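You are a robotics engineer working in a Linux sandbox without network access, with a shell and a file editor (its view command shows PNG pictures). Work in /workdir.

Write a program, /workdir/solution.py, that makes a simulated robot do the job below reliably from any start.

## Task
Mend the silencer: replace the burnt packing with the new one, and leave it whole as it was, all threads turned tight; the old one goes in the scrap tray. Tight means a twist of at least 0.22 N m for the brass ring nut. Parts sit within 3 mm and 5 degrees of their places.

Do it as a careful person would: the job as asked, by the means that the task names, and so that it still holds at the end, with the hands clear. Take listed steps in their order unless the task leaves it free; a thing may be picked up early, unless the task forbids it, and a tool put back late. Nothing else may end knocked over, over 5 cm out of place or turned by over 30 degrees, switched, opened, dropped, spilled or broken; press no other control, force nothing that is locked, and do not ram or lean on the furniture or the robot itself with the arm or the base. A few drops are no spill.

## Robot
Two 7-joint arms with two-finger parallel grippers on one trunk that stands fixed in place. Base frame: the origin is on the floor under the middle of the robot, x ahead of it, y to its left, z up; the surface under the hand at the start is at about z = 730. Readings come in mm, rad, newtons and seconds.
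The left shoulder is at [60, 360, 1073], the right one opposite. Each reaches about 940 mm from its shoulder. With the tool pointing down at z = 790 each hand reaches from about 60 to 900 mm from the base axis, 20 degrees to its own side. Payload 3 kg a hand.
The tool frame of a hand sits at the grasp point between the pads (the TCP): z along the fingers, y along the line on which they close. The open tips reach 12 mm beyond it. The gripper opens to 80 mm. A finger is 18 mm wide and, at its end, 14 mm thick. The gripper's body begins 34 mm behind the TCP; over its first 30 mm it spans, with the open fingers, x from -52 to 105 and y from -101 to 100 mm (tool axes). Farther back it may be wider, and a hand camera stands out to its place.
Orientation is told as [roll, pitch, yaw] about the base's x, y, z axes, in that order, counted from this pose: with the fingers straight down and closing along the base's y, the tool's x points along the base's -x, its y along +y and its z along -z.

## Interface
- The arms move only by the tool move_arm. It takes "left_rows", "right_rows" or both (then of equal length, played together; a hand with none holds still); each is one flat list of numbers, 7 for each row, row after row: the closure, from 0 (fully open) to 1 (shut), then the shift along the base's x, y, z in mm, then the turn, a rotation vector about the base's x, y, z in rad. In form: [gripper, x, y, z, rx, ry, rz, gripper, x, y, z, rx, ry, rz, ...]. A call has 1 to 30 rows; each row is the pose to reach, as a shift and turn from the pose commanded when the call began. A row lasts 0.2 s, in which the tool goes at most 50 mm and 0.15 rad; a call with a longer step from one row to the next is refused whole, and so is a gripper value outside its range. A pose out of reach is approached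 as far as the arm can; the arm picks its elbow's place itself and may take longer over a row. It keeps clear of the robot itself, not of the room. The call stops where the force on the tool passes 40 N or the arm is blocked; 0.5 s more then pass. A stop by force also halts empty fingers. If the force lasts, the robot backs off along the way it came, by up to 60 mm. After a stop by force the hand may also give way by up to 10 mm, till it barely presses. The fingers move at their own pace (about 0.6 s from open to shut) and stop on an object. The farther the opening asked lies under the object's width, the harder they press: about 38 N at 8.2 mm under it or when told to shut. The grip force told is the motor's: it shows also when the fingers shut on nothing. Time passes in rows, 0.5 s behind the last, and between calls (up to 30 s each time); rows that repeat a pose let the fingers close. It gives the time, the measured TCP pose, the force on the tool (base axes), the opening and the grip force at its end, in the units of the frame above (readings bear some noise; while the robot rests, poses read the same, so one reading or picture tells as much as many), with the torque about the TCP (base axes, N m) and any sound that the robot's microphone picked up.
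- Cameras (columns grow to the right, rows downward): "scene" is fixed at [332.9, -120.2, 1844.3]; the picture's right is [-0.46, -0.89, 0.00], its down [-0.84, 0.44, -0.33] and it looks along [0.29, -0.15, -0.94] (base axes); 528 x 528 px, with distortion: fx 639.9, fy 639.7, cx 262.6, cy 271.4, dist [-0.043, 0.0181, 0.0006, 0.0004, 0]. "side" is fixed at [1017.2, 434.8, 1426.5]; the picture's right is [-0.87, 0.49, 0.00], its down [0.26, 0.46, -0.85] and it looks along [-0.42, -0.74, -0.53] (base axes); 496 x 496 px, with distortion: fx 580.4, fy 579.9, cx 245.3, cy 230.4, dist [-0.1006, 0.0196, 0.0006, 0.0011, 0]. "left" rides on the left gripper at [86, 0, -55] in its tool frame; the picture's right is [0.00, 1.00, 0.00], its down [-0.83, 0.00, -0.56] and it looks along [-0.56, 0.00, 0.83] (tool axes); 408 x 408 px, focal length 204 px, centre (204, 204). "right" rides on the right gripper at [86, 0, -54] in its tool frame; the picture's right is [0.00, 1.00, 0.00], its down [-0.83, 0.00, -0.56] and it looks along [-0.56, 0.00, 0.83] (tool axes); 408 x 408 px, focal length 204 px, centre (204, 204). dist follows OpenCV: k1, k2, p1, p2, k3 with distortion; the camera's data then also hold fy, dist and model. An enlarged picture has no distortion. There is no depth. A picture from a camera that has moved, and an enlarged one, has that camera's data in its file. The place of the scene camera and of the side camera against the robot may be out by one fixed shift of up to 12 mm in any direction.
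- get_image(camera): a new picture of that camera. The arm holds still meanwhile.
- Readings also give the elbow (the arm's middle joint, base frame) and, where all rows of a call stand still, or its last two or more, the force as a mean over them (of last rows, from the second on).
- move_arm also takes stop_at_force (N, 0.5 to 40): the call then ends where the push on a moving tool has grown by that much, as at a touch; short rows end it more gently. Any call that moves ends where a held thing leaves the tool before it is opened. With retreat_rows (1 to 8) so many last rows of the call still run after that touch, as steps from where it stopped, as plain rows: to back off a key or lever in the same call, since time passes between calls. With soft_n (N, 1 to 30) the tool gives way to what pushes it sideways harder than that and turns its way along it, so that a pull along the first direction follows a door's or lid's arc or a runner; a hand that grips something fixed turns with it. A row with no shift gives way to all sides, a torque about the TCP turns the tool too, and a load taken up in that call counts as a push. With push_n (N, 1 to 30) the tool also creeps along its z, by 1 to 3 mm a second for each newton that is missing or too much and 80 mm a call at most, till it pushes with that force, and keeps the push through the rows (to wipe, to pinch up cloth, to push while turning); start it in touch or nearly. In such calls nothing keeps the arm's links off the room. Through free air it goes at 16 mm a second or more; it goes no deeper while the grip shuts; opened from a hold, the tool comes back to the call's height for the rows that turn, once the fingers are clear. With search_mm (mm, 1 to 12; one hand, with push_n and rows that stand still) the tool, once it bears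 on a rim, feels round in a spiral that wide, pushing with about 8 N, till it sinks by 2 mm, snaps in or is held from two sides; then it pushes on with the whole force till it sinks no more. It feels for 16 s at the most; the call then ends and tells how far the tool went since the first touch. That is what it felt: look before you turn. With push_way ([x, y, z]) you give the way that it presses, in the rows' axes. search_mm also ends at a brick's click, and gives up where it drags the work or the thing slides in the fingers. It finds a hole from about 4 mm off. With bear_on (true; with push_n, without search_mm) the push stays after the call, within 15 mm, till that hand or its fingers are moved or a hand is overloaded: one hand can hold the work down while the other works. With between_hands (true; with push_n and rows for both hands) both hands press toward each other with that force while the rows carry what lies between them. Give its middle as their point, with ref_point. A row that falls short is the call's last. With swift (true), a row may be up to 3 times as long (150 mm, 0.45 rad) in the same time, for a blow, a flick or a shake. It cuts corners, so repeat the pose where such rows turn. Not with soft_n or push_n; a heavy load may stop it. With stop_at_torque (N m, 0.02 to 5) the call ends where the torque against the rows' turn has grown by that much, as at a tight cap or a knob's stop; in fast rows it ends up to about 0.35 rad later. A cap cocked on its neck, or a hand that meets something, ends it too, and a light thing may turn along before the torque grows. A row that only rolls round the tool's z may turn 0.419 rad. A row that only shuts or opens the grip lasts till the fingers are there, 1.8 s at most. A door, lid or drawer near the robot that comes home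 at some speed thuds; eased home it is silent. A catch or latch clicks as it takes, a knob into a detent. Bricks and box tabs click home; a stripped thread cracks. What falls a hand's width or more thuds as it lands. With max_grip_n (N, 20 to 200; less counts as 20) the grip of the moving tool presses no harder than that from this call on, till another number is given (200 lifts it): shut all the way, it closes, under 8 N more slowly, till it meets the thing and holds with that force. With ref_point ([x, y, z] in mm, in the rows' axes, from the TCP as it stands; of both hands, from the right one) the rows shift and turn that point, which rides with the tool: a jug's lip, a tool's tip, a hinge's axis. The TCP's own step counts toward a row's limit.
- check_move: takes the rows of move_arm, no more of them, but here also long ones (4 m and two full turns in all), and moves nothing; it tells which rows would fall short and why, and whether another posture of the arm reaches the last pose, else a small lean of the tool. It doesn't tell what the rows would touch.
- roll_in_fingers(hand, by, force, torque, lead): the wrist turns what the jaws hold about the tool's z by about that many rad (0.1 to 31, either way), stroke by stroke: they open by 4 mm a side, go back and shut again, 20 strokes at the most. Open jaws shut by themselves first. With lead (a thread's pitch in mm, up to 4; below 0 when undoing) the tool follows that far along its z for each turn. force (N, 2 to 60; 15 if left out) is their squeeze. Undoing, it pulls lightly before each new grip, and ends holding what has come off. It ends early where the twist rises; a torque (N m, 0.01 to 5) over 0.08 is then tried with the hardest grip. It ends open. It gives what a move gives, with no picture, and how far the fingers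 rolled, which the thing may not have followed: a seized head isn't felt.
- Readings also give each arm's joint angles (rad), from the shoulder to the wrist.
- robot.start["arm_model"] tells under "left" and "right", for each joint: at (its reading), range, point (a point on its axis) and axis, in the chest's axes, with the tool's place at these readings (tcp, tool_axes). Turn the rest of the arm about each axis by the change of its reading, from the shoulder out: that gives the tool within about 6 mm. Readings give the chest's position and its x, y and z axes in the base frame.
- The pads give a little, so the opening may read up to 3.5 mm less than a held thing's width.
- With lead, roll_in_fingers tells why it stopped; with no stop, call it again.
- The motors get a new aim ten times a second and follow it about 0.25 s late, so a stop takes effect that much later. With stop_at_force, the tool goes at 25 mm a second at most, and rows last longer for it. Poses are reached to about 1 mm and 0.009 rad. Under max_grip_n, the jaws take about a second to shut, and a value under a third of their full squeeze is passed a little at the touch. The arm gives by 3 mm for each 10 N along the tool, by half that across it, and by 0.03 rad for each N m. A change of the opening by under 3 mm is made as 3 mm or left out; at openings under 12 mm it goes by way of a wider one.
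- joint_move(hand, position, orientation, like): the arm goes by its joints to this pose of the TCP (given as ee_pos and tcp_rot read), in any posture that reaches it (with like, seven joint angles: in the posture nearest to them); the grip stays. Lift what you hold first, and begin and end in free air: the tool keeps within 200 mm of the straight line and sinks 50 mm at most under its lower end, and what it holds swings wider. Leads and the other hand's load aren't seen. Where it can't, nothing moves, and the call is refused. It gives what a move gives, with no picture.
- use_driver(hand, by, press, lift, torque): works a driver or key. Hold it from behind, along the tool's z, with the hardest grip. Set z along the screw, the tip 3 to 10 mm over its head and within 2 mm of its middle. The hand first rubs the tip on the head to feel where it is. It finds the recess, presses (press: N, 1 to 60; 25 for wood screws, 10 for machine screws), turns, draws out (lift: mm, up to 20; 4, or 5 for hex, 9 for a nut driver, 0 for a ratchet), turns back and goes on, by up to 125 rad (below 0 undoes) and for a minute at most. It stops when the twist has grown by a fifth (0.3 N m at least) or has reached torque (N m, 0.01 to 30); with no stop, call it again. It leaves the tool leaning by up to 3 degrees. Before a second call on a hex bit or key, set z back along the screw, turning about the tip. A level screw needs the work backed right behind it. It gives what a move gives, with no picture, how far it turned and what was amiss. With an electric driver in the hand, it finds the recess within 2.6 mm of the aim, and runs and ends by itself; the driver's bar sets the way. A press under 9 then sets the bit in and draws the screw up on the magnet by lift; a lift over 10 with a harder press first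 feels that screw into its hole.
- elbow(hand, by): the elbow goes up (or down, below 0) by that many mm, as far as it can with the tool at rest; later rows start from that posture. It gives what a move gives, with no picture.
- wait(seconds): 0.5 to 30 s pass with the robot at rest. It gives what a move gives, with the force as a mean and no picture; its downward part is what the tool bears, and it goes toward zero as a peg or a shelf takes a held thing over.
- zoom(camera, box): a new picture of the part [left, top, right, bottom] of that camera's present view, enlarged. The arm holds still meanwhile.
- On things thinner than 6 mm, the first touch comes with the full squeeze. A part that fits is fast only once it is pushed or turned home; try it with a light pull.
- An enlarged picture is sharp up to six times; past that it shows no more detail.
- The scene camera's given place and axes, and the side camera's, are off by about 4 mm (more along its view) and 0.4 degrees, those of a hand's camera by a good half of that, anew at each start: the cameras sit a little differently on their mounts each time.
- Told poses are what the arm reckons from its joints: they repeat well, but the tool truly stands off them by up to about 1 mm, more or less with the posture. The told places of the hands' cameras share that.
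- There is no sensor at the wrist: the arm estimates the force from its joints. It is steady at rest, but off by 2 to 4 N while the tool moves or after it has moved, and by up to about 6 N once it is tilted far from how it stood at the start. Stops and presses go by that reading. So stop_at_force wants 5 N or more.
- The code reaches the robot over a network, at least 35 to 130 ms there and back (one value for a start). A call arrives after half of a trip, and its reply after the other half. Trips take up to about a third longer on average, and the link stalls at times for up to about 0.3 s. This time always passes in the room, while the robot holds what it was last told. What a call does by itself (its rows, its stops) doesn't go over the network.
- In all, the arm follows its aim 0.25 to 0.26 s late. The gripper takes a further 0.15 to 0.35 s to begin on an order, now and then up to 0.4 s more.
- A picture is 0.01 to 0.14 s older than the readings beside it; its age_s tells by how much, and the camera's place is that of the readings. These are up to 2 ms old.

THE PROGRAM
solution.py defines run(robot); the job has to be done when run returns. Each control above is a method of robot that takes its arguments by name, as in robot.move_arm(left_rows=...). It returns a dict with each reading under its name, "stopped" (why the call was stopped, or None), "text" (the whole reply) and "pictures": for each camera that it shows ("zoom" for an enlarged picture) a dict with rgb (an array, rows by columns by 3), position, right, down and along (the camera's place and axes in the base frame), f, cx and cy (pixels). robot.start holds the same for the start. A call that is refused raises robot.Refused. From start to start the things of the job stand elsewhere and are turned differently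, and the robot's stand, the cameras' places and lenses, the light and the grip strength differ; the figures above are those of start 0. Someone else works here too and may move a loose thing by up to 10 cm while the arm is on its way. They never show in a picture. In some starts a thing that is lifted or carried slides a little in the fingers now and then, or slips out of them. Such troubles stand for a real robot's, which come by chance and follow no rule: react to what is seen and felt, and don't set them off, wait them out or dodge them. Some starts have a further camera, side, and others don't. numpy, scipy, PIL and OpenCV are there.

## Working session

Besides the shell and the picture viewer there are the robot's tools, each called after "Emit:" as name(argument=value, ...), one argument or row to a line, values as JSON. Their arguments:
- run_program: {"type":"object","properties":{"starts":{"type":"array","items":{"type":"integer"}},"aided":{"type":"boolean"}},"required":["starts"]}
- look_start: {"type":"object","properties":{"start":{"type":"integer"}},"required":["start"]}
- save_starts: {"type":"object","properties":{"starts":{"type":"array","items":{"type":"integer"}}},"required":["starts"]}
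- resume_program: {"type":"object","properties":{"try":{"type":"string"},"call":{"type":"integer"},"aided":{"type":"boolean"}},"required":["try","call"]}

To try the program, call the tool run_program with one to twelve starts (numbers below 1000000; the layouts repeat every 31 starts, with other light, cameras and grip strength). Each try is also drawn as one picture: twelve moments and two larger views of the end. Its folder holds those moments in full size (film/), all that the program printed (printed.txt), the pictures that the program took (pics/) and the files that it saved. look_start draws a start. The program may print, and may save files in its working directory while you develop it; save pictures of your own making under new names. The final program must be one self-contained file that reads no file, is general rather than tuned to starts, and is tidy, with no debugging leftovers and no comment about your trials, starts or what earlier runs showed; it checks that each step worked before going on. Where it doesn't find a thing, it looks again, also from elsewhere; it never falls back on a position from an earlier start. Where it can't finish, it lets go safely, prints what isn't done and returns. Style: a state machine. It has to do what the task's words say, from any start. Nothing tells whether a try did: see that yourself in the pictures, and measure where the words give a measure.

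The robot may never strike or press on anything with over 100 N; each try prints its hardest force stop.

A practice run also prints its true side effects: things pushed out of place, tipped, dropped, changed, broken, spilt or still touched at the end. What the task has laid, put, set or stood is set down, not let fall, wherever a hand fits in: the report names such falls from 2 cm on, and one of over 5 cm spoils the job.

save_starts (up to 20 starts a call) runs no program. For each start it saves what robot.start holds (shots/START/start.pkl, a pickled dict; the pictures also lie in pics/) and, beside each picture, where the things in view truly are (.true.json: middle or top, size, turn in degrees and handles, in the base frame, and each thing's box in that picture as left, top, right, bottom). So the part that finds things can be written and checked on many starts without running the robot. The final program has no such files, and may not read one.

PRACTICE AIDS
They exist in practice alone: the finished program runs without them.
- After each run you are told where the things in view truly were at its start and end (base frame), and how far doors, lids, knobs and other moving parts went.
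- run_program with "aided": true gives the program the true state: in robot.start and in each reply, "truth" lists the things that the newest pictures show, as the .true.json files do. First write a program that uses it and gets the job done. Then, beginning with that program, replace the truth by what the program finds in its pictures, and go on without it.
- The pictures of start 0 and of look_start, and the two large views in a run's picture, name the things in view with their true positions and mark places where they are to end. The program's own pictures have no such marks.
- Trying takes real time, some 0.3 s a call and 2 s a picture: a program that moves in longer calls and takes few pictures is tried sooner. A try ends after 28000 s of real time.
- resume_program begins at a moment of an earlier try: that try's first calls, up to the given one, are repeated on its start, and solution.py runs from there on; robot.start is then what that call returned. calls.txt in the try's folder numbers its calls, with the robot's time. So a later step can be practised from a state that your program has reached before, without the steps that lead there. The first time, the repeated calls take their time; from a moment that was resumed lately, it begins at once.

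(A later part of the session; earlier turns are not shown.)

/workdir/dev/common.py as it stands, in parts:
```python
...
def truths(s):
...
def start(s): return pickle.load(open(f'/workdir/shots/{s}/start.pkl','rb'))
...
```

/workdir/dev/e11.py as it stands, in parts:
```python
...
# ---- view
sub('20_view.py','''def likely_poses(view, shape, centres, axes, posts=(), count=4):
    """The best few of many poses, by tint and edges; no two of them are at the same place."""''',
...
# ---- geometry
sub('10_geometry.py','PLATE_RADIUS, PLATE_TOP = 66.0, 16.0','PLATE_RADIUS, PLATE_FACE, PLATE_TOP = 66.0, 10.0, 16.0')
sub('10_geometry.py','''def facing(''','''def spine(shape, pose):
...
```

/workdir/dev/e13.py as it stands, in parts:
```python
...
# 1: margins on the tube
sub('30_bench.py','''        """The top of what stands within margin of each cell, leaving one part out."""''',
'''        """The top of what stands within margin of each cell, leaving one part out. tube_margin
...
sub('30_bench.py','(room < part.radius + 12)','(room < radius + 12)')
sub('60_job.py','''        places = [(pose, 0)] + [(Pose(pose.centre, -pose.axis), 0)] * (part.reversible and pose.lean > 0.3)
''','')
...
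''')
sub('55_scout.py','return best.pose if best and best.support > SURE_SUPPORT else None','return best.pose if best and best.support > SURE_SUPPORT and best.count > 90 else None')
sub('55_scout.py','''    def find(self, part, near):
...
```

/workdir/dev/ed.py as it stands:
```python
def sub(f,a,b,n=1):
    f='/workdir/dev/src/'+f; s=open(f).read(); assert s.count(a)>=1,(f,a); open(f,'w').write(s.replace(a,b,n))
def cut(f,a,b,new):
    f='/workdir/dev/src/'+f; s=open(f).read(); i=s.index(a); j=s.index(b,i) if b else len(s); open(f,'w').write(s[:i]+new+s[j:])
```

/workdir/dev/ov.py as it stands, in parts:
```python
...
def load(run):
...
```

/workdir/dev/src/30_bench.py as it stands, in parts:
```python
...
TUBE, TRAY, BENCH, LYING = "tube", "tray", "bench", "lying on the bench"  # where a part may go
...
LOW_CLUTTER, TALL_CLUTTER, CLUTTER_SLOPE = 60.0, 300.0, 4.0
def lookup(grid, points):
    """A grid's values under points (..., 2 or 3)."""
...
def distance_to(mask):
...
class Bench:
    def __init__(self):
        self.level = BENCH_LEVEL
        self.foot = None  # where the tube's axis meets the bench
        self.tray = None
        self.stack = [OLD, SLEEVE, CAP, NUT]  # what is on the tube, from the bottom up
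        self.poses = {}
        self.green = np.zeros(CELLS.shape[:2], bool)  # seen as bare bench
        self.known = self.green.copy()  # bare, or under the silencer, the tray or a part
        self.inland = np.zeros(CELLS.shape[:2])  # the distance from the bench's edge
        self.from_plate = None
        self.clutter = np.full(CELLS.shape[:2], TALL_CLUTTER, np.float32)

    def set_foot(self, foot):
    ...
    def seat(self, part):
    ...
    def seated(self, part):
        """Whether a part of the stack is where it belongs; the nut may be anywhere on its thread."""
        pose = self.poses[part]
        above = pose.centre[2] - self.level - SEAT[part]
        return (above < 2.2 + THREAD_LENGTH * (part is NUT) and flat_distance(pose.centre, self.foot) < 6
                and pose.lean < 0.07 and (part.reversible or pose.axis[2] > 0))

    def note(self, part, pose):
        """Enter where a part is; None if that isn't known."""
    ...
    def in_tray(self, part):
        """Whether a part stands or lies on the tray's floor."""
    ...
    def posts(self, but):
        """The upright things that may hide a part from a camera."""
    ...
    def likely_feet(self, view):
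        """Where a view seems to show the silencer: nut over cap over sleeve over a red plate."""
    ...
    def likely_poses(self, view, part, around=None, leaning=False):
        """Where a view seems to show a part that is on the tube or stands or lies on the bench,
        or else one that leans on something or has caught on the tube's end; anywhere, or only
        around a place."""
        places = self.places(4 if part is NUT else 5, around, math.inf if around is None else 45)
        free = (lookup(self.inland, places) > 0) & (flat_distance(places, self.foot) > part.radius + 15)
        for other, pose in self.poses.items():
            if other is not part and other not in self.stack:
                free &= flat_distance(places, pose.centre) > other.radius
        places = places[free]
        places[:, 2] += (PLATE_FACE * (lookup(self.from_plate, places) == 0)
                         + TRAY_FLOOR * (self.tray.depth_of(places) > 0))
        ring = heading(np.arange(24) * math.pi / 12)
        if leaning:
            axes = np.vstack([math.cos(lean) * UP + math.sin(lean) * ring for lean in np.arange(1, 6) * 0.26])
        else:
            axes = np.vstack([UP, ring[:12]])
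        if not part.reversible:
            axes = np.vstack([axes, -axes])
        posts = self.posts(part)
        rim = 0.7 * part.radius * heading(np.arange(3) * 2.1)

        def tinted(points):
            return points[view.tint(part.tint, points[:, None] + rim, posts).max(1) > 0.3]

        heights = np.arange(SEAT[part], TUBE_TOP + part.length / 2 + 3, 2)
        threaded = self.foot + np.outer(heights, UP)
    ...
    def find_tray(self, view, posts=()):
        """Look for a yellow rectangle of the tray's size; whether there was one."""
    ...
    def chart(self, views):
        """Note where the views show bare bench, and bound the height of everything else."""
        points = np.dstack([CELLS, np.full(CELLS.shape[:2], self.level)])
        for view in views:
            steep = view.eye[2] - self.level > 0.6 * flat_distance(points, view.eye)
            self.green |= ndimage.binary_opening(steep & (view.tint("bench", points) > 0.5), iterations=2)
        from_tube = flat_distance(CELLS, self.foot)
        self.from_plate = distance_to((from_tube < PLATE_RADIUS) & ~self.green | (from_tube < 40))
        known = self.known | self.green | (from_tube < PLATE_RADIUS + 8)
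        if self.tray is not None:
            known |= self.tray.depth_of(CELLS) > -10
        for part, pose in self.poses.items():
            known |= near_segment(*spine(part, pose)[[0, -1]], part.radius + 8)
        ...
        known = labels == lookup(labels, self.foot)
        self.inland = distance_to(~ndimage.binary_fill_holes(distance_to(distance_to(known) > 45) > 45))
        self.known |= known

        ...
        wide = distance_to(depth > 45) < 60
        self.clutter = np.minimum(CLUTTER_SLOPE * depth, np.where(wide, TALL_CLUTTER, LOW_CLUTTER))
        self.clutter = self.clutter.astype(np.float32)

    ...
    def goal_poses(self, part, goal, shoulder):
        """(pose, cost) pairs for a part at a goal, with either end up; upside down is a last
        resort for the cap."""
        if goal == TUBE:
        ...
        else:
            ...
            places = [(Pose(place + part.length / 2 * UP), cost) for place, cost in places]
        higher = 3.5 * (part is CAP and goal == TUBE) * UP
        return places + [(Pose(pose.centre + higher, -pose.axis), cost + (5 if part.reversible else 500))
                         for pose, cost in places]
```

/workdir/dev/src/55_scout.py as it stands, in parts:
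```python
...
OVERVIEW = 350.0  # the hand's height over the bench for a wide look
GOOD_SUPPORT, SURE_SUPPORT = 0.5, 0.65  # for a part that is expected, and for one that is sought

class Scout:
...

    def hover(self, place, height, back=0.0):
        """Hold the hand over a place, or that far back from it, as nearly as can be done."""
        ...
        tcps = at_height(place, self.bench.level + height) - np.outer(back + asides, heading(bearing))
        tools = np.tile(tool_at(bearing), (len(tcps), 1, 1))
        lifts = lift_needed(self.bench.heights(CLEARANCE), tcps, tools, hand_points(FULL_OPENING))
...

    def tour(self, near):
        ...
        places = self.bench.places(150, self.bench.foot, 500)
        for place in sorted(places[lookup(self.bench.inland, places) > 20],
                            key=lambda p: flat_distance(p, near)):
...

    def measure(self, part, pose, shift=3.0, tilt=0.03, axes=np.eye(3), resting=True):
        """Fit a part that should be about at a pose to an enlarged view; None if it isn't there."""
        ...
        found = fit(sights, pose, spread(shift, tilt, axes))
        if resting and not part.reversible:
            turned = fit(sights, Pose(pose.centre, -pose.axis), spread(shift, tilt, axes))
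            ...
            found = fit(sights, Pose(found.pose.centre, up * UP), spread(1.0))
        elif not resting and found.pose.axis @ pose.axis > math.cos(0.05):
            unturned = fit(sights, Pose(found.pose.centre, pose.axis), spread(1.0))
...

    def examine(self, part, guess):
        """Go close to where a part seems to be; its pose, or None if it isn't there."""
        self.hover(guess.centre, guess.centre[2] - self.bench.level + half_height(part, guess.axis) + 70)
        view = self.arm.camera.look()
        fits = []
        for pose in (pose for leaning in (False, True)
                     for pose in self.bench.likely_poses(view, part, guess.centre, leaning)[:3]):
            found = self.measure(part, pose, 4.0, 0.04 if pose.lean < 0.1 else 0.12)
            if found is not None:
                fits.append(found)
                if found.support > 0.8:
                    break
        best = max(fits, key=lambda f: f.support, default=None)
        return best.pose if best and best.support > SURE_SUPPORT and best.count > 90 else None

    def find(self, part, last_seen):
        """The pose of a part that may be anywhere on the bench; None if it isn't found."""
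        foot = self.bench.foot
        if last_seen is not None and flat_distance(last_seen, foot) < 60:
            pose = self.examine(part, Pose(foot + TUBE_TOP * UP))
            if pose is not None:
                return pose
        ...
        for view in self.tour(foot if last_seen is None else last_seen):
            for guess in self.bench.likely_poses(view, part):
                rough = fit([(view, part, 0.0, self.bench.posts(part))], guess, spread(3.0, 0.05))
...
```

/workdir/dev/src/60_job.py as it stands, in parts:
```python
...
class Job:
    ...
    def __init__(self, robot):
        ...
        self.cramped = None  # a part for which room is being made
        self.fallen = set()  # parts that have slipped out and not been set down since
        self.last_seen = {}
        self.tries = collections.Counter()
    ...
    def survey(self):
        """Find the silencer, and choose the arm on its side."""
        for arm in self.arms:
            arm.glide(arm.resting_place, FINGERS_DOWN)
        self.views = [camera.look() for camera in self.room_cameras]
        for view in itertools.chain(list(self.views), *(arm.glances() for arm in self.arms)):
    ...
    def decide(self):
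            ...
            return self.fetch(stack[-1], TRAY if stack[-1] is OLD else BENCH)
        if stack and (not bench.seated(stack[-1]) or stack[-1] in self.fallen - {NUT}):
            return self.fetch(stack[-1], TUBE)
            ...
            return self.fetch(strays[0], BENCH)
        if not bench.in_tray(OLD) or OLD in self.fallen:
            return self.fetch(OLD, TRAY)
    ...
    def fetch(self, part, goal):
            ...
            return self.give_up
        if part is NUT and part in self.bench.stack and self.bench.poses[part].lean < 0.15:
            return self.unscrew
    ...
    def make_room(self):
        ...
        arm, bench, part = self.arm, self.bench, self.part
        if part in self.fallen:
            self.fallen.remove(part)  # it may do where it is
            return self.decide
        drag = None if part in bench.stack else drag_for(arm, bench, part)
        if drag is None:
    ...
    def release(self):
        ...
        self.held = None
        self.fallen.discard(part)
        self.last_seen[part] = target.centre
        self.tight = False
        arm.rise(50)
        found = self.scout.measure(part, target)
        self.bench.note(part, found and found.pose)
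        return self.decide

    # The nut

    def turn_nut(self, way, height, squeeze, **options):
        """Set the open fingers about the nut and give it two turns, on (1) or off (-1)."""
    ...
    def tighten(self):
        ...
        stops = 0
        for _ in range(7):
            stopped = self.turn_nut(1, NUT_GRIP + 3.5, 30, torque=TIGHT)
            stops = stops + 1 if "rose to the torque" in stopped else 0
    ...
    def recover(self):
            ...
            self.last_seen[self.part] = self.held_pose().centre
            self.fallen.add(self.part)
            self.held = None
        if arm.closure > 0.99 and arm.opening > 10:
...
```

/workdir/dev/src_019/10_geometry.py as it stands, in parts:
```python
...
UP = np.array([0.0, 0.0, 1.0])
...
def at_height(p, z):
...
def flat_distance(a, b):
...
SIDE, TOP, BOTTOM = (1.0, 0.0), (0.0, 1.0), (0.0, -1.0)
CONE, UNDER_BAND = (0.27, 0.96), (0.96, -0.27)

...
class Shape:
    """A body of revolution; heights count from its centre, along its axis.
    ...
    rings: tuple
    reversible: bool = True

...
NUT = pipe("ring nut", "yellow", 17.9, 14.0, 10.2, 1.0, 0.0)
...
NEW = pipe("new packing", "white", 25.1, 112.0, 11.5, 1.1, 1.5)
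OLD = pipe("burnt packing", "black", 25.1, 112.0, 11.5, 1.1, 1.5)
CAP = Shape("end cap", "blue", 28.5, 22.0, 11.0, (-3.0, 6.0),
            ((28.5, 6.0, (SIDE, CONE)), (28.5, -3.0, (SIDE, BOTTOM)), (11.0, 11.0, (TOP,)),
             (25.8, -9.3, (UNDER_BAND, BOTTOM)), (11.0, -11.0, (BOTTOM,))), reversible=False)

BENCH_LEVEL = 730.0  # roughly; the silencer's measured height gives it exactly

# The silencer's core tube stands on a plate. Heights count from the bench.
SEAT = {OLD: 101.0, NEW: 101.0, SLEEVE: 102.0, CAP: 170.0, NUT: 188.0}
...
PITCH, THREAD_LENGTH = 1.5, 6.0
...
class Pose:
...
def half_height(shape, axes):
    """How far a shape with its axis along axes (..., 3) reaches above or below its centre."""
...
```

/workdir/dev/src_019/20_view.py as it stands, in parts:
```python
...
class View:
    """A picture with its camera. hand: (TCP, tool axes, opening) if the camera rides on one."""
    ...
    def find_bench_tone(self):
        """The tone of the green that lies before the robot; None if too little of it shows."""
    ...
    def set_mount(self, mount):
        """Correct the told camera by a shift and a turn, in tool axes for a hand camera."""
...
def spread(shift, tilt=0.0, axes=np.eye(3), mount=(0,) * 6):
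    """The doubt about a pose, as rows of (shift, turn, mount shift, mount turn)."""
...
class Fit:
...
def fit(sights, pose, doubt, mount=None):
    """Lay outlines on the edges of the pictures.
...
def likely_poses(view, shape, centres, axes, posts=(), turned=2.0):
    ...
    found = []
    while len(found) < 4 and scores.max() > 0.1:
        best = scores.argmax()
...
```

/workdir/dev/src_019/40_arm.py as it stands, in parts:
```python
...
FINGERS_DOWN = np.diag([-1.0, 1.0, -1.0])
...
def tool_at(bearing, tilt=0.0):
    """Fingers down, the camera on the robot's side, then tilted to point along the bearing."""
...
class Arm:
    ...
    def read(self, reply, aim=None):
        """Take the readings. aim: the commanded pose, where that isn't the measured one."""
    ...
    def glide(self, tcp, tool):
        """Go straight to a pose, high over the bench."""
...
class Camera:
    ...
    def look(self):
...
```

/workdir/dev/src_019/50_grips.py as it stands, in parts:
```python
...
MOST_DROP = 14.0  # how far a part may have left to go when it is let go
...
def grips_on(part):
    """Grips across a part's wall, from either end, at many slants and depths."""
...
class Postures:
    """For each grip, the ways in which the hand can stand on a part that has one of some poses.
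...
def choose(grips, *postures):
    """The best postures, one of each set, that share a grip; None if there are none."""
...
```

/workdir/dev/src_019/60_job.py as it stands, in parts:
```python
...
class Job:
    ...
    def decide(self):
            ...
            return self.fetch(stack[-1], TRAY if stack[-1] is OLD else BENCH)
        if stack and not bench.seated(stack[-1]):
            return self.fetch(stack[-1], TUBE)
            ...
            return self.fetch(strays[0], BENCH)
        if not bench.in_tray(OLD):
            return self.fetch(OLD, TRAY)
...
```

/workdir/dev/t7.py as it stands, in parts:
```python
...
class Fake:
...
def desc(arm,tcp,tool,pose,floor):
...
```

View /workdir/dev/t.png

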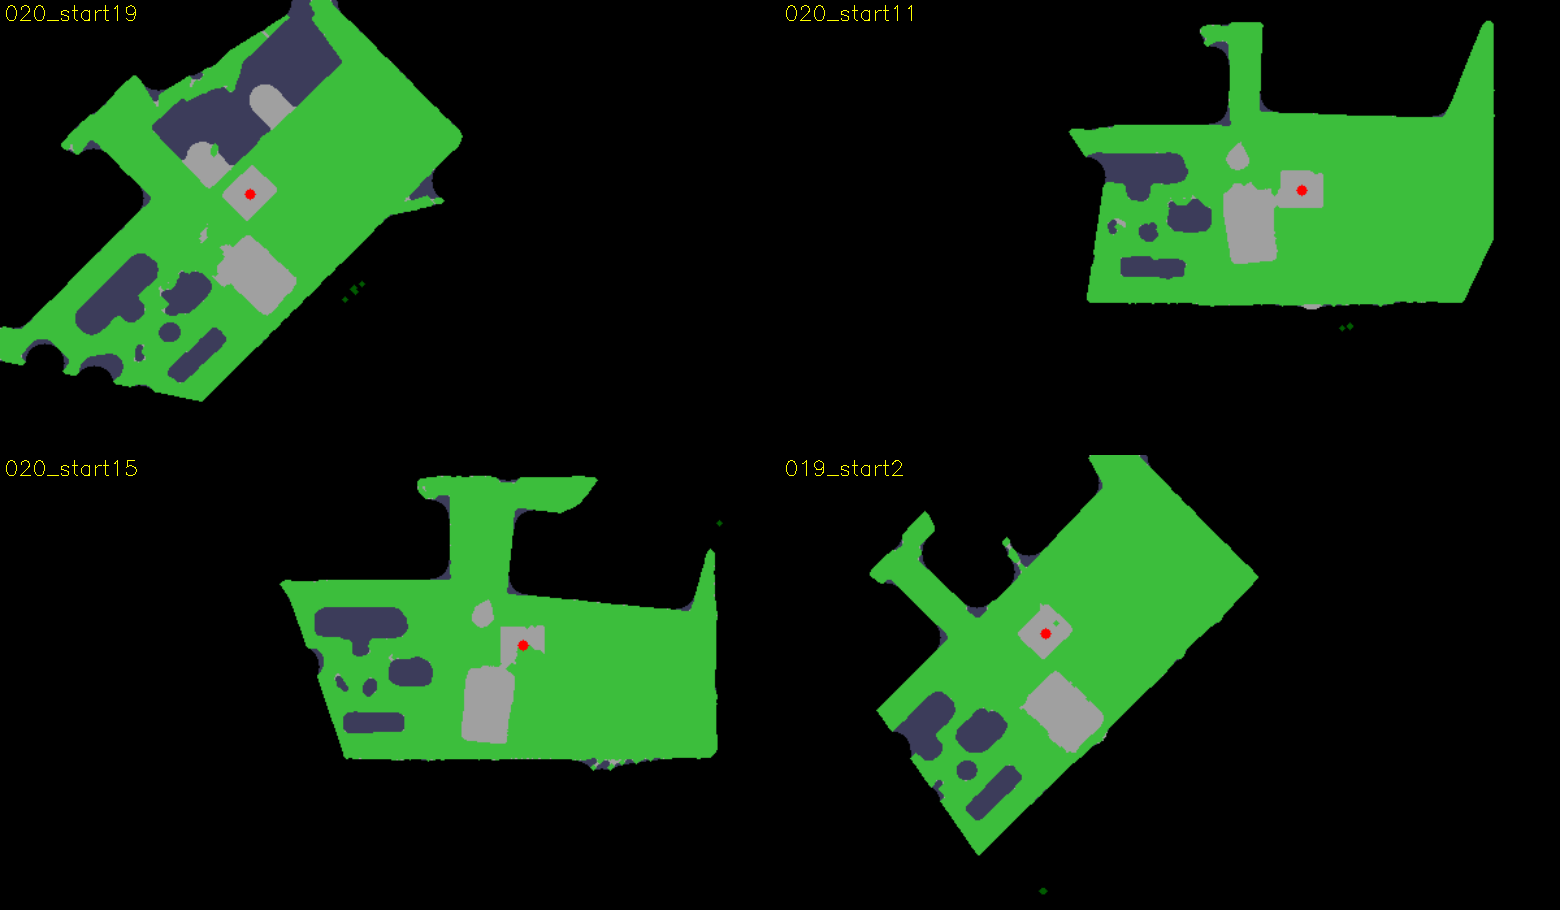

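```bash
cd /workdir/dev; cat > e14.py <<'E'
from ed import *
# fallen logic out again
sub('60_job.py','''        self.fallen = set()  # parts that have slipped out and not been set down since
''','')
sub('60_job.py','if stack and (not bench.seated(stack[-1]) or stack[-1] in self.fallen - {NUT}):','if stack and not bench.seated(stack[-1]):')
sub('60_job.py','if not bench.in_tray(OLD) or OLD in self.fallen:','if not bench.in_tray(OLD):')
sub('60_job.py','''        if part in self.fallen:
            self.fallen.remove(part)  # it may do where it is
            return self.decide
''','')
sub('60_job.py','''        self.fallen.discard(part)
''','')
sub('60_job.py','''            self.fallen.add(self.part)
''','')
# arms: the inner one first
sub('60_job.py','''        for arm in self.arms:
            arm.glide(arm.resting_place, FINGERS_DOWN)
''','''        for arm in sorted(self.arms, key=lambda a: a.tcp[1] / a.shoulder[1]):  # the inner hand first
            arm.glide(arm.resting_place, FINGERS_DOWN)
''')
# cap model, nut's way up
sub('10_geometry.py','reversible: bool = True','ends_alike: bool = True')
cut('10_geometry.py','CAP = Shape(','BENCH_LEVEL =','''CAP = Shape("end cap", "blue", 28.5, 22.0, 11.0, (-3.0, 6.0),
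            ((28.5, 6.0, (SIDE, CONE)), (28.5, -3.0, (SIDE, UNDER_BAND)), (11.0, 11.0, (TOP,)),
             (25.8, -9.3, (UNDER_BAND, BEVEL)), (24.0, -11.0, (BEVEL, BOTTOM)), (12.0, -11.0, (BOTTOM,))),
            ends_alike=False)
ONE_WAY = (CAP, NUT)  # these fit only the right way up

''')
sub('10_geometry.py','CONE, UNDER_BAND = (0.27, 0.96), (0.96, -0.27)','CONE, UNDER_BAND, BEVEL = (0.27, 0.96), (0.96, -0.27), (0.707, -0.707)')
sub('30_bench.py','(part.reversible or pose.axis[2] > 0)','(part not in ONE_WAY or pose.axis[2] > 0)')
sub('30_bench.py','if not part.reversible:\n            axes','if not part.ends_alike:\n            axes')
sub('30_bench.py','''with either end up; upside down is a last
        resort for the cap."""''','''with either end up. For the cap and the nut,
        upside down is a last resort; from the tube, the hand can turn them over."""''')
sub('30_bench.py','higher = 3.5 * (part is CAP and goal == TUBE) * UP','higher = {CAP: 3.5, NUT: -THREAD_LENGTH}.get(part, 0) * (goal == TUBE) * UP')
sub('30_bench.py','(5 if part.reversible else 500)','(500 if part in ONE_WAY else 5)')
cut('55_scout.py','        if resting and not part.reversible:','        elif not resting and','''        if resting and not part.ends_alike:
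            turned = fit(sights, Pose(pose.centre, -pose.axis), spread(shift, tilt, axes))
            found = turned if turned.support > found.support + 0.08 else found
        if resting and found.pose.lean < 0.08:
            found = fit(sights, Pose(found.pose.centre, np.sign(found.pose.axis[2]) * UP), spread(1.0))
''')
sub('60_job.py','self.bench.poses[part].lean < 0.15:','self.bench.poses[part].axis[2] > 0.99:')
sub('60_job.py','''        found = self.scout.measure(part, target)
        self.bench.note(part, found and found.pose)
''','''        found = self.scout.measure(part, target)
        if found and part is NUT and self.goal == TUBE and found.pose.lean < 0.07:
            # Upside down, the nut doesn't stop at the start of the thread.
            above = found.pose.centre[2] - self.bench.seat(NUT).centre[2]
            found.pose.axis = UP if above > THREAD_LENGTH / 2 else -UP
        self.bench.note(part, found and found.pose)
''')
sub('60_job.py','for _ in range(7):\n            stopped','for _ in range(6):\n            stopped')
# search
sub('30_bench.py','if other is not part and other not in self.stack:\n                free','if other is not part and other not in self.stack and other.radius > part.bore:\n                free')
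sub('30_bench.py','''        self.inland = distance_to(~ndimage.binary_fill_holes(distance_to(distance_to(known) > 45) > 45))
''','')
sub('30_bench.py','''        self.clutter = np.minimum(CLUTTER_SLOPE''','''        self.inland = distance_to(wide | ~ndimage.binary_fill_holes(distance_to(distance_to(known) > 45) > 45))
        self.clutter = np.minimum(CLUTTER_SLOPE''')
sub('30_bench.py',"# the distance from the bench's edge","# the distance from the bench's edge or a big thing")
sub('20_view.py','while len(found) < 4 and scores.max() > 0.1','while len(found) < 6 and scores.max() > 0.1')
sub('55_scout.py','def hover(self, place, height, back=0.0):','def hover(self, place, height, back=0.0, spin=0.0):')
sub('55_scout.py','tools = np.tile(tool_at(bearing), (len(tcps), 1, 1))','tools = np.tile(tool_at(bearing + spin), (len(tcps), 1, 1))')
sub('55_scout.py','lookup(self.bench.inland, places) > 20]','lookup(self.bench.inland, places) > 60]')
sub('55_scout.py','GOOD_SUPPORT, SURE_SUPPORT = 0.5, 0.65  # for a part that is expected, and for one that is sought',
'''# The share of an outline that has to lie on edges: for a part that is expected, for one that is
# sought, and for one view of it to be enough.
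GOOD_SUPPORT, SURE_SUPPORT, PLAIN_SUPPORT = 0.5, 0.65, 0.8''')
cut('55_scout.py','    def examine(','    def find(','''    def examine(self, part, guess):
        """Go close to where a part seems to be; its pose, or None if it isn't there."""
        height = guess.centre[2] - self.bench.level + half_height(part, guess.axis) + 70
        self.hover(guess.centre, height)
        view = self.arm.camera.look()
        best = Fit(None, SURE_SUPPORT, 0, None)
        for pose in (pose for leaning in (False, True)
                     for pose in self.bench.likely_poses(view, part, guess.centre, leaning)[:3]):
            found = self.measure(part, pose, 4.0, 0.04 if pose.lean < 0.1 else 0.12)
            if found and found.count > 90 and found.support > best.support:
                best = found
            if best.support > PLAIN_SUPPORT:
                return best.pose
        for spin in (1.2, -1.2) if best.pose else ():
            self.hover(best.pose.centre, height, spin=spin)
            found = self.measure(part, best.pose, 1.5)
            if found and found.support > SURE_SUPPORT:
                return found.pose
        return None

''')
cut('55_scout.py','            for guess in self.bench.likely_poses(view, part):',None,'''            sights = [(view, part, 0.0, self.bench.posts(part))]
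            guesses = [(fit(sights, guess, spread(3.0, 0.05)).support, guess)
                       for guess in self.bench.likely_poses(view, part)]
            for support, guess in sorted(guesses, key=lambda pair: -pair[0])[:4]:
                if support > 0.35 and all(flat_distance(guess.centre, p) > 15 for p in examined):
                    examined.append(guess.centre)
                    pose = self.examine(part, guess)
                    if pose is not None:
                        return pose
        return None
''')
E
python3 e14.py && ./build.sh dev c_drop.py; grep -n reversible src/*.py
cat > t14.py <<'E'
from ov import *
C=[]
for r in sorted(os.listdir('/workdir/runs')):
    if r[:3] not in('019','020'): continue
    D=load(r); seen=set()
    for f in D['fits']:
        t=f['truth']
        if f['part']=='end cap' and t and f['state'] in('search','reach','release','lift','align') and f['call'] not in seen and np.linalg.norm(f['found'][0]-t['centre'])<3 and t['tilt']>25 and abs(math.degrees(math.acos(np.clip(f['found'][1][2],-1,1)))-t['tilt'])<6:
            v=view(D,f['call'])
            if v.focal[0]>260: seen.add(f['call']); C.append((r,f['call'],v,Pose(*f['found']),f['posts'],t['tilt']))
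def mk(a=24.0,b=12.0,c=25.8,h=-9.3,extra=()):
    return Shape("end cap","blue",28.5,22.0,11.0,(-3.0,6.0),((28.5,6.0,(SIDE,CONE)),(28.5,-3.0,(SIDE,UNDER_BAND)),(11.0,11.0,(TOP,)),(c,h,(UNDER_BAND,BEVEL)),(a,-11.0,(BEVEL,BOTTOM)),(b,-11.0,(BOTTOM,)))+extra,False)
print([(c[0][4:],c[1],c[5]) for c in C])
for kw in ({},dict(a=23.5),dict(a=24.4),dict(b=11.5),dict(b=12.5),dict(b=13),dict(c=26.1),dict(h=-9.0),dict(h=-9.6)):
    S=[fit([(v,mk(**kw),0,p)],pose,spread(2,0.03)).support for r,c,v,pose,p,t in C]; print(kw,np.round(S,2),np.mean(S).round(3))
print('flip',np.round([fit([(v,CAP,0,p)],Pose(pose.centre,-pose.axis),spread(3,0.03)).support for r,c,v,pose,p,t in C],2))
E
python3 t14.py
```

```text
1885 solution.py
[('start12', 119, 28), ('start12', 267, 28), ('start12', 274, 28), ('start12', 288, 34), ('start12', 295, 34), ('start12', 300, 34), ('start13', 77, 34), ('start13', 192, 34), ('start13', 197, 34), ('start2', 70, 180), ('start2', 73, 180), ('start2', 74, 180), ('start2', 75, 180), ('start2', 199, 180), ('start2', 204, 180), ('start2', 215, 180), ('start2', 219, 180), ('start2', 220, 180), ('start2', 224, 180), ('start2', 227, 180), ('start2', 228, 180), ('start2', 229, 180), ('start2', 236, 180), ('start2', 241, 180), ('start2', 244, 178), ('start2', 249, 179), ('start2', 260, 179), ('start2', 272, 179), ('start2', 274, 179), ('start18', 258, 90), ('start18', 265, 90), ('start18', 271, 90), ('start18', 274, 180), ('start18', 276, 180), ('start18', 279, 180), ('start18', 284, 180)]
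{} [0.82 0.89 0.82 0.99 0.97 0.87 0.97 0.96 0.91 0.8  0.86 0.82 0.83 0.68
 0.77 0.83 0.82 0.81 0.77 0.78 0.78 0.8  0.81 0.72 0.72 0.69 0.8  0.78
 0.8  0.57 0.82 0.91 0.92 0.92 0.91 0.78] 0.824
{'a': 23.5} [0.82 0.89 0.82 0.99 0.97 0.87 0.97 0.96 0.91 0.62 0.67 0.65 0.66 0.6
 0.68 0.74 0.72 0.73 0.64 0.61 0.63 0.65 0.71 0.72 0.67 0.56 0.8  0.78
 0.8  0.58 0.77 0.85 0.86 0.87 0.86 0.72] 0.759
{'a': 24.4} [0.82 0.89 0.82 0.99 0.97 0.87 0.97 0.96 0.91 0.85 0.86 0.86 0.87 0.78
 0.76 0.84 0.86 0.84 0.81 0.84 0.85 0.84 0.8  0.79 0.77 0.73 0.8  0.78
 0.8  0.57 0.9  0.98 0.99 0.99 0.99 0.79] 0.854
{'b': 11.5} [0.82 0.89 0.82 0.99 0.97 0.87 0.97 0.96 0.91 0.76 0.81 0.79 0.8  0.73
 0.7  0.75 0.77 0.75 0.78 0.78 0.77 0.79 0.78 0.68 0.69 0.71 0.8  0.78
 0.8  0.57 0.82 0.91 0.92 0.92 0.91 0.73] 0.811
{'b': 12.5} [0.82 0.89 0.82 0.99 0.97 0.87 0.97 0.96 0.91 0.78 0.84 0.81 0.8  0.76
 0.81 0.78 0.78 0.77 0.78 0.77 0.77 0.8  0.79 0.74 0.72 0.74 0.8  0.78
 0.8  0.57 0.82 0.91 0.92 0.92 0.91 0.78] 0.823
{'b': 13} [0.82 0.89 0.82 0.99 0.97 0.87 0.97 0.96 0.91 0.7  0.76 0.74 0.72 0.67
 0.71 0.72 0.73 0.71 0.73 0.73 0.72 0.73 0.76 0.67 0.68 0.65 0.8  0.78
 0.8  0.57 0.82 0.91 0.92 0.92 0.91 0.69] 0.79
{'c': 26.1} [0.82 0.89 0.78 0.99 0.97 0.83 0.99 0.96 0.9  0.73 0.79 0.75 0.73 0.65
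 0.75 0.81 0.8  0.78 0.7  0.71 0.72 0.71 0.8  0.84 0.82 0.73 0.8  0.78
 0.8  0.57 0.79 0.79 0.81 0.82 0.82 0.83] 0.799
{'h': -9.0} [0.82 0.89 0.81 0.97 0.97 0.88 0.96 0.96 0.92 0.81 0.88 0.84 0.86 0.79
 0.79 0.83 0.84 0.81 0.81 0.81 0.8  0.83 0.83 0.81 0.79 0.73 0.8  0.78
 0.8  0.57 0.91 0.98 1.   0.99 0.99 0.9 ] 0.854
{'h': -9.6} [0.82 0.89 0.79 0.99 0.97 0.84 0.98 0.96 0.91 0.72 0.79 0.75 0.76 0.62
 0.72 0.79 0.77 0.76 0.68 0.69 0.68 0.71 0.77 0.73 0.73 0.62 0.8  0.78
 0.8  0.57 0.78 0.82 0.84 0.82 0.81 0.74] 0.783
flip [0.37 0.47 0.4  0.4  0.42 0.5  0.45 0.42 0.5  0.66 0.68 0.7  0.69 0.72
 0.68 0.62 0.61 0.61 0.74 0.74 0.71 0.74 0.56 0.68 0.7  0.65 0.42 0.51
 0.4  0.99 0.54 0.48 0.57 0.57 0.6  0.52]
```

```bash
cd /workdir/dev; python3 - <<'E'
s=open('t14.py').read()
s=s.replace("print([(c[0][4:],c[1],c[5]) for c in C])","C=[c for c in C if c[5]>170]")
i=s.index('for kw in'); j=s.index(':\n',i)
s=s[:i]+"for kw in [dict(a=a,h=h,c=c,b=12.2) for a in (24.2,24.5,24.8) for c,h in((25.8,-9.0),(26,-9.0),(26,-8.7),(25.8,-8.7),(26,-8.4))]"+s[j:]
s=s.replace("print(kw,np.round(S,2),np.mean(S).round(3))","print(kw,np.min(S).round(2),np.mean(S).round(3))")
exec(s[:s.index("print('flip'")])
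E
```

```text
{'a': 24.2, 'h': -9.0, 'c': 25.8, 'b': 12.2} 0.78 0.878
{'a': 24.2, 'h': -9.0, 'c': 26, 'b': 12.2} 0.78 0.883
{'a': 24.2, 'h': -8.7, 'c': 26, 'b': 12.2} 0.78 0.879
{'a': 24.2, 'h': -8.7, 'c': 25.8, 'b': 12.2} 0.78 0.867
{'a': 24.2, 'h': -8.4, 'c': 26, 'b': 12.2} 0.76 0.854
{'a': 24.5, 'h': -9.0, 'c': 25.8, 'b': 12.2} 0.78 0.889
{'a': 24.5, 'h': -9.0, 'c': 26, 'b': 12.2} 0.78 0.9
{'a': 24.5, 'h': -8.7, 'c': 26, 'b': 12.2} 0.78 0.881
{'a': 24.5, 'h': -8.7, 'c': 25.8, 'b': 12.2} 0.78 0.867
{'a': 24.5, 'h': -8.4, 'c': 26, 'b': 12.2} 0.78 0.862
{'a': 24.8, 'h': -9.0, 'c': 25.8, 'b': 12.2} 0.71 0.822
{'a': 24.8, 'h': -9.0, 'c': 26, 'b': 12.2} 0.78 0.869
{'a': 24.8, 'h': -8.7, 'c': 26, 'b': 12.2} 0.78 0.854
{'a': 24.8, 'h': -8.7, 'c': 25.8, 'b': 12.2} 0.72 0.81
{'a': 24.8, 'h': -8.4, 'c': 26, 'b': 12.2} 0.78 0.829
```

```bash
cd /workdir/dev; python3 - <<'E'
from ed import *
sub('10_geometry.py','(25.8, -9.3, (UNDER_BAND, BEVEL)), (24.0, -11.0, (BEVEL, BOTTOM)), (12.0, -11.0, (BOTTOM,))','(26.0, -9.0, (UNDER_BAND, BEVEL)), (24.5, -11.0, (BEVEL, BOTTOM)), (12.2, -11.0, (BOTTOM,))')
E
./build.sh dev c_drop.py
cat > t15.py <<'E'
from t7 import *
def setup(s):
    d=start(s); T=truths(s); v=View(d['pictures']['scene']); v.bench_tone=v.find_bench_tone()
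    b=Bench(); c=at_height(T['brass ring nut']['centre'],730); v.set_mount(np.append(c-b.likely_feet(v)[0],[0,0,0])); b.set_foot(c)
    b.find_tray(v); vs=[v]
    for k in('side','left','right'):
        if k not in d['pictures']: continue
        w=View(d['pictures'][k]); t=w.find_bench_tone()
        if t is not None: w.bench_tone=t; vs.append(w)
    b.chart(vs); inl=lookup(b.inland,np.array(T['new packing']['centre']))
    b.note(NEW,Pose(np.array(T['new packing']['centre']))); b.chart([])
    return b,Arm(Fake(d),'left' if c[1]>0 else 'right'),inl
if __name__=='__main__':
  print([int(setup(s)[2]) for s in range(31)])
  for s in (0,1,2,4,9,13,20):
    b,arm,_=setup(s); b.note(OLD,Pose(b.tray.centre+60*UP)); b.note(NEW,b.seat(NEW))
    for part in (NUT,CAP):
        if part is CAP: b.note(NUT,None)
        pose=b.goal_poses(part,TUBE,arm.shoulder)[1][0]; b.note(part,pose); G=grips_on(part)
        r=choose(G,Postures(arm,b,part,G,[(pose,0)]),Postures(arm,b,part,G,b.goal_poses(part,TUBE,arm.shoulder),MOST_DROP))
        print(s,part.name,r and (desc(arm,*r[0]),r[0].tool[:,2].round(1),desc(arm,*r[1]),r[1].tool[:,2].round(1),r[1].pose.axis))
E
python3 t15.py
```

```text
1885 solution.py
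[95, 56, 167, 182, 123, 110, 114, 54, 96, 75, 66, 85, 127, 59, 77, 88, 53, 192, 102, 108, 93, 98, 92, 72, 97, 75, 96, 54, 111, 104, 64]
0 ring nut ('z923 t-1.57 sp637 b2.4 a1.0 r-0.8', array([ 0.4, -0.9,  0. ]), 'z921 t1.57 sp580 b-0.9 a1.0 r-2.4', array([ 0.4,  0.9, -0. ]), array([0., 0., 1.]))
0 end cap ('z908 t-1.57 sp537 b-1.0 a0.8 r0.7', array([0.6, 0.8, 0. ]), 'z907 t1.57 sp583 b-0.9 a1.0 r-2.4', array([ 0.4,  0.9, -0. ]), array([0., 0., 1.]))
1 ring nut ('z923 t1.57 sp646 b2.4 a1.0 r-2.4', array([0.1, 1. , 0. ]), 'z921 t-1.57 sp575 b-0.9 a1.0 r-0.7', array([ 0.6, -0.8, -0. ]), array([0., 0., 1.]))
1 end cap ('z908 t1.57 sp648 b2.4 a1.0 r-2.4', array([0.1, 1. , 0. ]), 'z907 t-1.57 sp578 b-0.9 a1.0 r0.7', array([ 0.4,  0.9, -0. ]), array([0., 0., 1.]))
2 ring nut ('z923 t-1.57 sp637 b-0.8 a1.0 r-0.8', array([0.4, 0.9, 0. ]), 'z921 t1.57 sp600 b-0.9 a1.0 r-2.4', array([ 0.4, -0.9, -0. ]), array([0., 0., 1.]))
2 end cap ('z908 t1.57 sp570 b-1.0 a0.9 r-2.4', array([ 0.6, -0.8,  0. ]), 'z907 t-1.57 sp603 b-0.9 a1.0 r-0.8', array([ 0.6,  0.8, -0. ]), array([0., 0., 1.]))
4 ring nut ('z923 t-1.57 sp640 b2.4 a1.0 r-0.7', array([0.2, 1. , 0. ]), 'z921 t1.57 sp526 b-1.0 a0.8 r-2.5', array([ 0.7, -0.7, -0. ]), array([0., 0., 1.]))
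4 end cap ('z908 t-1.57 sp643 b2.4 a1.0 r-0.7', array([0.2, 1. , 0. ]), 'z907 t1.57 sp530 b-1.1 a0.8 r-2.5', array([ 0.7, -0.7, -0. ]), array([0., 0., 1.]))
9 ring nut ('z923 t1.57 sp591 b-0.9 a0.8 r-2.3', array([ 0.6, -0.8,  0. ]), 'z921 t-1.57 sp594 b-0.9 a0.8 r0.9', array([ 0.6, -0.8, -0. ]), array([0., 0., 1.]))
9 end cap ('z908 t1.57 sp594 b-0.9 a0.8 r-2.3', array([ 0.6, -0.8,  0. ]), 'z907 t-1.57 sp597 b-0.9 a0.8 r0.8', array([ 0.6, -0.8, -0. ]), array([0., 0., 1.]))
13 ring nut ('z923 t1.57 sp646 b2.4 a1.0 r-2.4', array([0.1, 1. , 0. ]), 'z921 t-1.57 sp575 b-0.9 a1.0 r0.7', array([ 0.4,  0.9, -0. ]), array([0., 0., 1.]))
13 end cap ('z908 t1.57 sp649 b2.4 a1.0 r-2.4', array([0.1, 1. , 0. ]), 'z907 t-1.57 sp578 b-0.9 a1.0 r0.7', array([ 0.4,  0.9, -0. ]), array([0., 0., 1.]))
20 ring nut ('z923 t1.57 sp646 b2.4 a1.0 r-2.4', array([0.1, 1. , 0. ]), 'z921 t-1.57 sp575 b-0.9 a1.0 r0.7', array([ 0.4,  0.9, -0. ]), array([0., 0., 1.]))
20 end cap ('z908 t1.57 sp648 b2.4 a1.0 r-2.4', array([0.1, 1. , 0. ]), 'z907 t-1.57 sp578 b-0.9 a1.0 r0.7', array([ 0.4,  0.9, -0. ]), array([0., 0., 1.]))
```

Emit:
run_program(
  starts=[13,18,19,20],
  aided=true,
)

```text
start 13: the program ran to its end; ended at 852 s after 272 calls; force stops 0; side effects: sil burnt was dropped, not set down; burnt packing was let fall 6 cm into its place; picture: runs/021_start13/film.png
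truly, at the start (base frame, mm): new packing middle [762.0, -181.0, 786.0], turned 140.0 degrees; silencer sleeve middle [760.0, -305.0, 832.0], turned -90.0 degrees; blue end cap middle [760.0, -305.0, 900.0], turned -90.0 degrees; brass ring nut middle [760.0, -305.0, 918.0], turned -90.0 degrees; scrap tray top [625.0, -249.0, 734.0], turned -85.0 degrees
truly, at the end (base frame, mm): new packing middle [760.0, -304.0, 831.0], turned 68.0 degrees; silencer sleeve middle [760.0, -305.0, 832.0], turned -95.0 degrees; blue end cap middle [760.0, -305.0, 900.0], turned 144.0 degrees; brass ring nut middle [760.0, -305.0, 918.0], turned -68.0 degrees; burnt packing middle [667.0, -265.0, 790.0], turned -95.0 degrees; scrap tray top [625.0, -248.0, 734.0], turned -85.0 degrees
44 INJECT ring nut carry from [696.0, -420.0, 831.0]
44 SLID brass ring nut [-0.0, 0.0, 5.0] [-15.0, 7.0, 94.0] at [ 707. -408.  737.] tilt 0 carry
carry: the arm was stopped: INJECTED DROP
65 INJECT end cap carry from [690.0, -348.0, 897.0]
65 SLID blue end cap [-0.0, 0.0, 11.0] [82.0, 11.0, 157.0] at [ 607. -338.  741.] tilt 0 carry
carry: the arm was stopped: INJECTED DROP
107 INJECT burnt packing carry from [627.0, -246.0, 886.0]
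carry: the arm was stopped: INJECTED DROP
129 INJECT new packing carry from [761.0, -244.0, 1008.0]
129 SLID new packing [0.0, 0.0, 49.0] [-34.0, 116.0, 253.0] at [ 760. -124.  755.] tilt 90 carry
carry: the arm was stopped: INJECTED DROP
130 SLID new packing [-34.0, 116.0, 253.0] [-39.0, 112.0, 253.0] at [ 766. -126.  755.] tilt 90 recover
The silencer is mended, its nut is tight, and the burnt packing is in the tray.
t 851.5 calls 268 cpu 92 setbacks 4

start 18: the program ran to its end; ended at 1755 s after 1078 calls; force stops 0; side effects: sil can on the floor; picture: runs/021_start18/film.png
truly, at the start (base frame, mm): new packing middle [798.0, -58.0, 786.0], turned 16.0 degrees; silencer sleeve middle [760.0, -255.0, 832.0], turned -90.0 degrees; blue end cap middle [760.0, -255.0, 900.0], turned -90.0 degrees; brass ring nut middle [760.0, -255.0, 918.0], turned -90.0 degrees; scrap tray top [624.0, -213.0, 734.0], turned -82.0 degrees; large white bulb middle [580.0, 133.0, 757.0], turned -90.0 degrees; small orange bulb middle [580.0, 85.0, 754.0], turned -90.0 degrees; small orange bulb middle [580.0, 37.0, 754.0], turned -90.0 degrees; bulb rack middle [580.0, 85.0, 737.0], turned -90.0 degrees; wide red lens middle [695.0, 0.0, 757.0], turned -90.0 degrees; round orange lens middle [605.0, 250.0, 754.0], turned -90.0 degrees; red reflector button middle [660.0, 93.0, 737.0], turned -90.0 degrees; chrome reflector bowl middle [670.0, 165.0, 741.0], turned -90.0 degrees
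truly, at the end (base frame, mm): new packing middle [759.0, -255.0, 831.0], turned -150.0 degrees; silencer sleeve middle [-88.0, -326.0, 29.0], turned -67.0 degrees; blue end cap middle [782.0, -418.0, 741.0], turned -104.0 degrees; brass ring nut middle [684.0, -394.0, 737.0], turned -51.0 degrees; burnt packing middle [626.0, -213.0, 790.0], turned -174.0 degrees; scrap tray top [624.0, -213.0, 734.0], turned -82.0 degrees
 now the measured one
recover: the arm was stopped: stopped in row 2 (right hand): the arm was blocked; the commanded pose is now the measured one
590 recover ['right hand out of reach, approached as far as the arm can: row 1']
668 search stopped in row 20 (right hand): the arm was blocked (forearm on something outside); the commanded pose is now 
search: the arm was stopped: stopped in row 20 (right hand): the arm was blocked (forearm on something outside); the commanded pose is now the measured one
669 recover ['right hand out of reach, approached as far as the arm can: row 1']
800 search stopped in row 15 (right hand): the arm was blocked (forearm on something outside); the commanded pose is now 
search: the arm was stopped: stopped in row 15 (right hand): the arm was blocked (forearm on something outside); the commanded pose is now the measured one
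801 recover ['right hand out of reach, approached as far as the arm can: row 1']
803 recover stopped in row 2 (right hand): the arm was blocked (forearm on something outside); the commanded pose is now t
recover: the arm was stopped: stopped in row 2 (right hand): the arm was blocked (forearm on something outside); the commanded pose is now the measured one
804 recover ['right hand out of reach, approached as far as the arm can: row 1']
926 search stopped in row 15 (right hand): the arm was blocked (forearm on something outside); the commanded pose is now 
search: the arm was stopped: stopped in row 15 (right hand): the arm was blocked (forearm on something outside); the commanded pose is now the measured one
927 recover ['right hand out of reach, approached as far as the arm can: row 1']
929 recover stopped in row 2 (right hand): the arm was blocked; the commanded pose is now the measured one
recover: the arm was stopped: stopped in row 2 (right hand): the arm was blocked; the commanded pose is now the measured one
930 recover ['right hand out of reach, approached as far as the arm can: row 1']
1032 search stopped in row 2 (right hand): the arm was blocked; the commanded pose is now the measured one
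search: the arm was stopped: stopped in row 2 (right hand): the arm was blocked; the commanded pose is now the measured one
1033 recover ['right hand out of reach, approached as far as the arm can: row 1']
1072 make_room sleeve
The hand can't get at the sleeve.
Not done: the silencer isn't put together with the new packing.
Not done: the ring nut hasn't been turned tight.
t 1754.8 calls 1075 cpu 636 setbacks 14

start 19: the program ran to its end; ended at 969 s after 365 calls; force stops 0; side effects: none; picture: runs/021_start19/film.png
truly, at the start (base frame, mm): new packing middle [667.0, 426.0, 786.0], turned 131.0 degrees; silencer sleeve middle [753.0, 322.0, 832.0], turned -45.0 degrees; blue end cap middle [753.0, 322.0, 900.0], turned -45.0 degrees; brass ring nut middle [753.0, 322.0, 918.0], turned -45.0 degrees; scrap tray top [567.0, 304.0, 734.0], turned -43.0 degrees; wide red lens middle [527.0, 456.0, 757.0], turned -45.0 degrees; large white bulb middle [351.0, 469.0, 757.0], turned -45.0 degrees; small orange bulb middle [385.0, 435.0, 754.0], turned -45.0 degrees; small orange bulb middle [419.0, 401.0, 754.0], turned -45.0 degrees; red reflector button middle [436.0, 497.0, 737.0], turned -45.0 degrees
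truly, at the end (base frame, mm): new packing middle [753.0, 322.0, 831.0], turned 123.0 degrees; silencer sleeve middle [753.0, 322.0, 832.0], turned 24.0 degrees; blue end cap middle [754.0, 321.0, 900.0], turned -46.0 degrees; brass ring nut middle [753.0, 322.0, 918.0], turned 42.0 degrees; burnt packing middle [565.0, 301.0, 790.0], turned 72.0 degrees; scrap tray top [567.0, 304.0, 734.0], turned -43.0 degrees; door middle [435.0, -506.0, 999.0], turned to 0.1 degrees (shut 0.0, open 100.0)
truly, parts that move: door turns from 0 (shut) to 100 (open) degrees: 0.1 at the start, 0.1 to 0.1 on the way, 0.1 at the end
calibrate: the silencer isn't quite where it seemed to be
67 INJECT ring nut carry from [756.0, 220.0, 913.0]
67 SLID brass ring nut [0.0, 0.0, 6.0] [-11.0, 9.0, 176.0] at [759. 234. 737.] tilt 0 carry
carry: the arm was stopped: INJECTED DROP
104 INJECT sleeve lift from [753.0, 322.0, 918.0]
lift: the sleeve slipped out of the fingers
125 INJECT sleeve carry from [755.0, 198.0, 913.0]
125 SLID silencer sleeve [-1.0, -1.0, 62.0] [35.0, -72.0, 154.0] at [703. 135. 759.] tilt 90 carry
carry: the arm was stopped: INJECTED DROP
244 INJECT new packing set_down from [752.0, 323.0, 913.0]
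244 SLID new packing [-1.0, -1.0, 49.0] [-0.0, -0.0, 82.0] at [753. 322. 831.] tilt 0 set_down
set_down: the new packing slipped out of the fingers
The silencer is mended, its nut is tight, and the burnt packing is in the tray.
t 968.9 calls 361 cpu 100 setbacks 5

start 20: the program ran to its end; ended at 804 s after 372 calls; force stops 2, the hardest at 40 N; side effects: sil burnt was dropped, not set down; burnt packing was let fall 5 cm into its place; picture: runs/021_start20/film.png
truly, at the start (base frame, mm): new packing middle [809.0, -102.0, 786.0], turned 98.0 degrees; silencer sleeve middle [760.0, -305.0, 832.0], turned -90.0 degrees; blue end cap middle [760.0, -305.0, 900.0], turned -90.0 degrees; brass ring nut middle [760.0, -305.0, 918.0], turned -90.0 degrees; scrap tray top [620.0, -256.0, 734.0], turned -108.0 degrees; scrap tray middle [620.0, -256.0, 747.0], turned -108.0 degrees; large white bulb middle [580.0, 83.0, 757.0], turned -90.0 degrees; small orange bulb middle [580.0, 35.0, 754.0], turned -90.0 degrees; small orange bulb middle [580.0, -13.0, 754.0], turned -90.0 degrees; bulb rack middle [580.0, 35.0, 737.0], turned -90.0 degrees
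truly, at the end (base frame, mm): new packing middle [760.0, -305.0, 831.0], turned 80.0 degrees; silencer sleeve middle [760.0, -305.0, 832.0], turned -96.0 degrees; blue end cap middle [760.0, -305.0, 900.0], turned -161.0 degrees; brass ring nut middle [526.0, -687.0, 737.0], turned -171.0 degrees; burnt packing middle [637.0, -183.0, 790.0], turned -179.0 degrees; scrap tray top [614.0, -175.0, 734.0], turned -116.0 degrees
ow 1']
316 recover stopped in row 4 (right hand): the arm was blocked; the commanded pose is now the measured one
recover: the arm was stopped: stopped in row 4 (right hand): the arm was blocked; the commanded pose is now the measured one
317 recover ['right hand out of reach, approached as far as the arm can: row 1']
352 search stopped in row 18 (right hand): the force on the tool passed its limit at 40 N (the readings are from after th
search: the arm was stopped: stopped in row 18 (right hand): the force on the tool passed its limit at 40 N (the readings are from after the stop); the commanded pose is now the measured one
354 recover stopped in row 3 (right hand): the arm was blocked; the commanded pose is now the measured one
recover: the arm was stopped: stopped in row 3 (right hand): the arm was blocked; the commanded pose is now the measured one
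355 recover ['right hand out of reach, approached as far as the arm can: row 1']
357 recover stopped in row 3 (right hand): the arm was blocked; the commanded pose is now the measured one
recover: the arm was stopped: stopped in row 3 (right hand): the arm was blocked; the commanded pose is now the measured one
358 recover ['right hand out of reach, approached as far as the arm can: row 1']
360 recover stopped in row 4 (right hand): the arm was blocked; the commanded pose is now the measured one
recover: the arm was stopped: stopped in row 4 (right hand): the arm was blocked; the commanded pose is now the measured one
361 recover ['right hand out of reach, approached as far as the arm can: row 1']
363 recover stopped in row 3 (right hand): the arm was blocked; the commanded pose is now the measured one
recover: the arm was stopped: stopped in row 3 (right hand): the arm was blocked; the commanded pose is now the measured one
364 recover ['right hand out of reach, approached as far as the arm can: row 1']
366 recover stopped in row 2 (right hand): the arm was blocked; the commanded pose is now the measured one
recover: the arm was stopped: stopped in row 2 (right hand): the arm was blocked; the commanded pose is now the measured one
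Not done: the silencer isn't put together with the new packing.
Not done: the ring nut hasn't been turned tight.
368 give_up stopped in row 2 (right hand): the arm was blocked; the commanded pose is now the measured one
give_up: the arm was stopped: stopped in row 2 (right hand): the arm was blocked; the commanded pose is now the measured one
t 803.8 calls 368 cpu 135 setbacks 31
```

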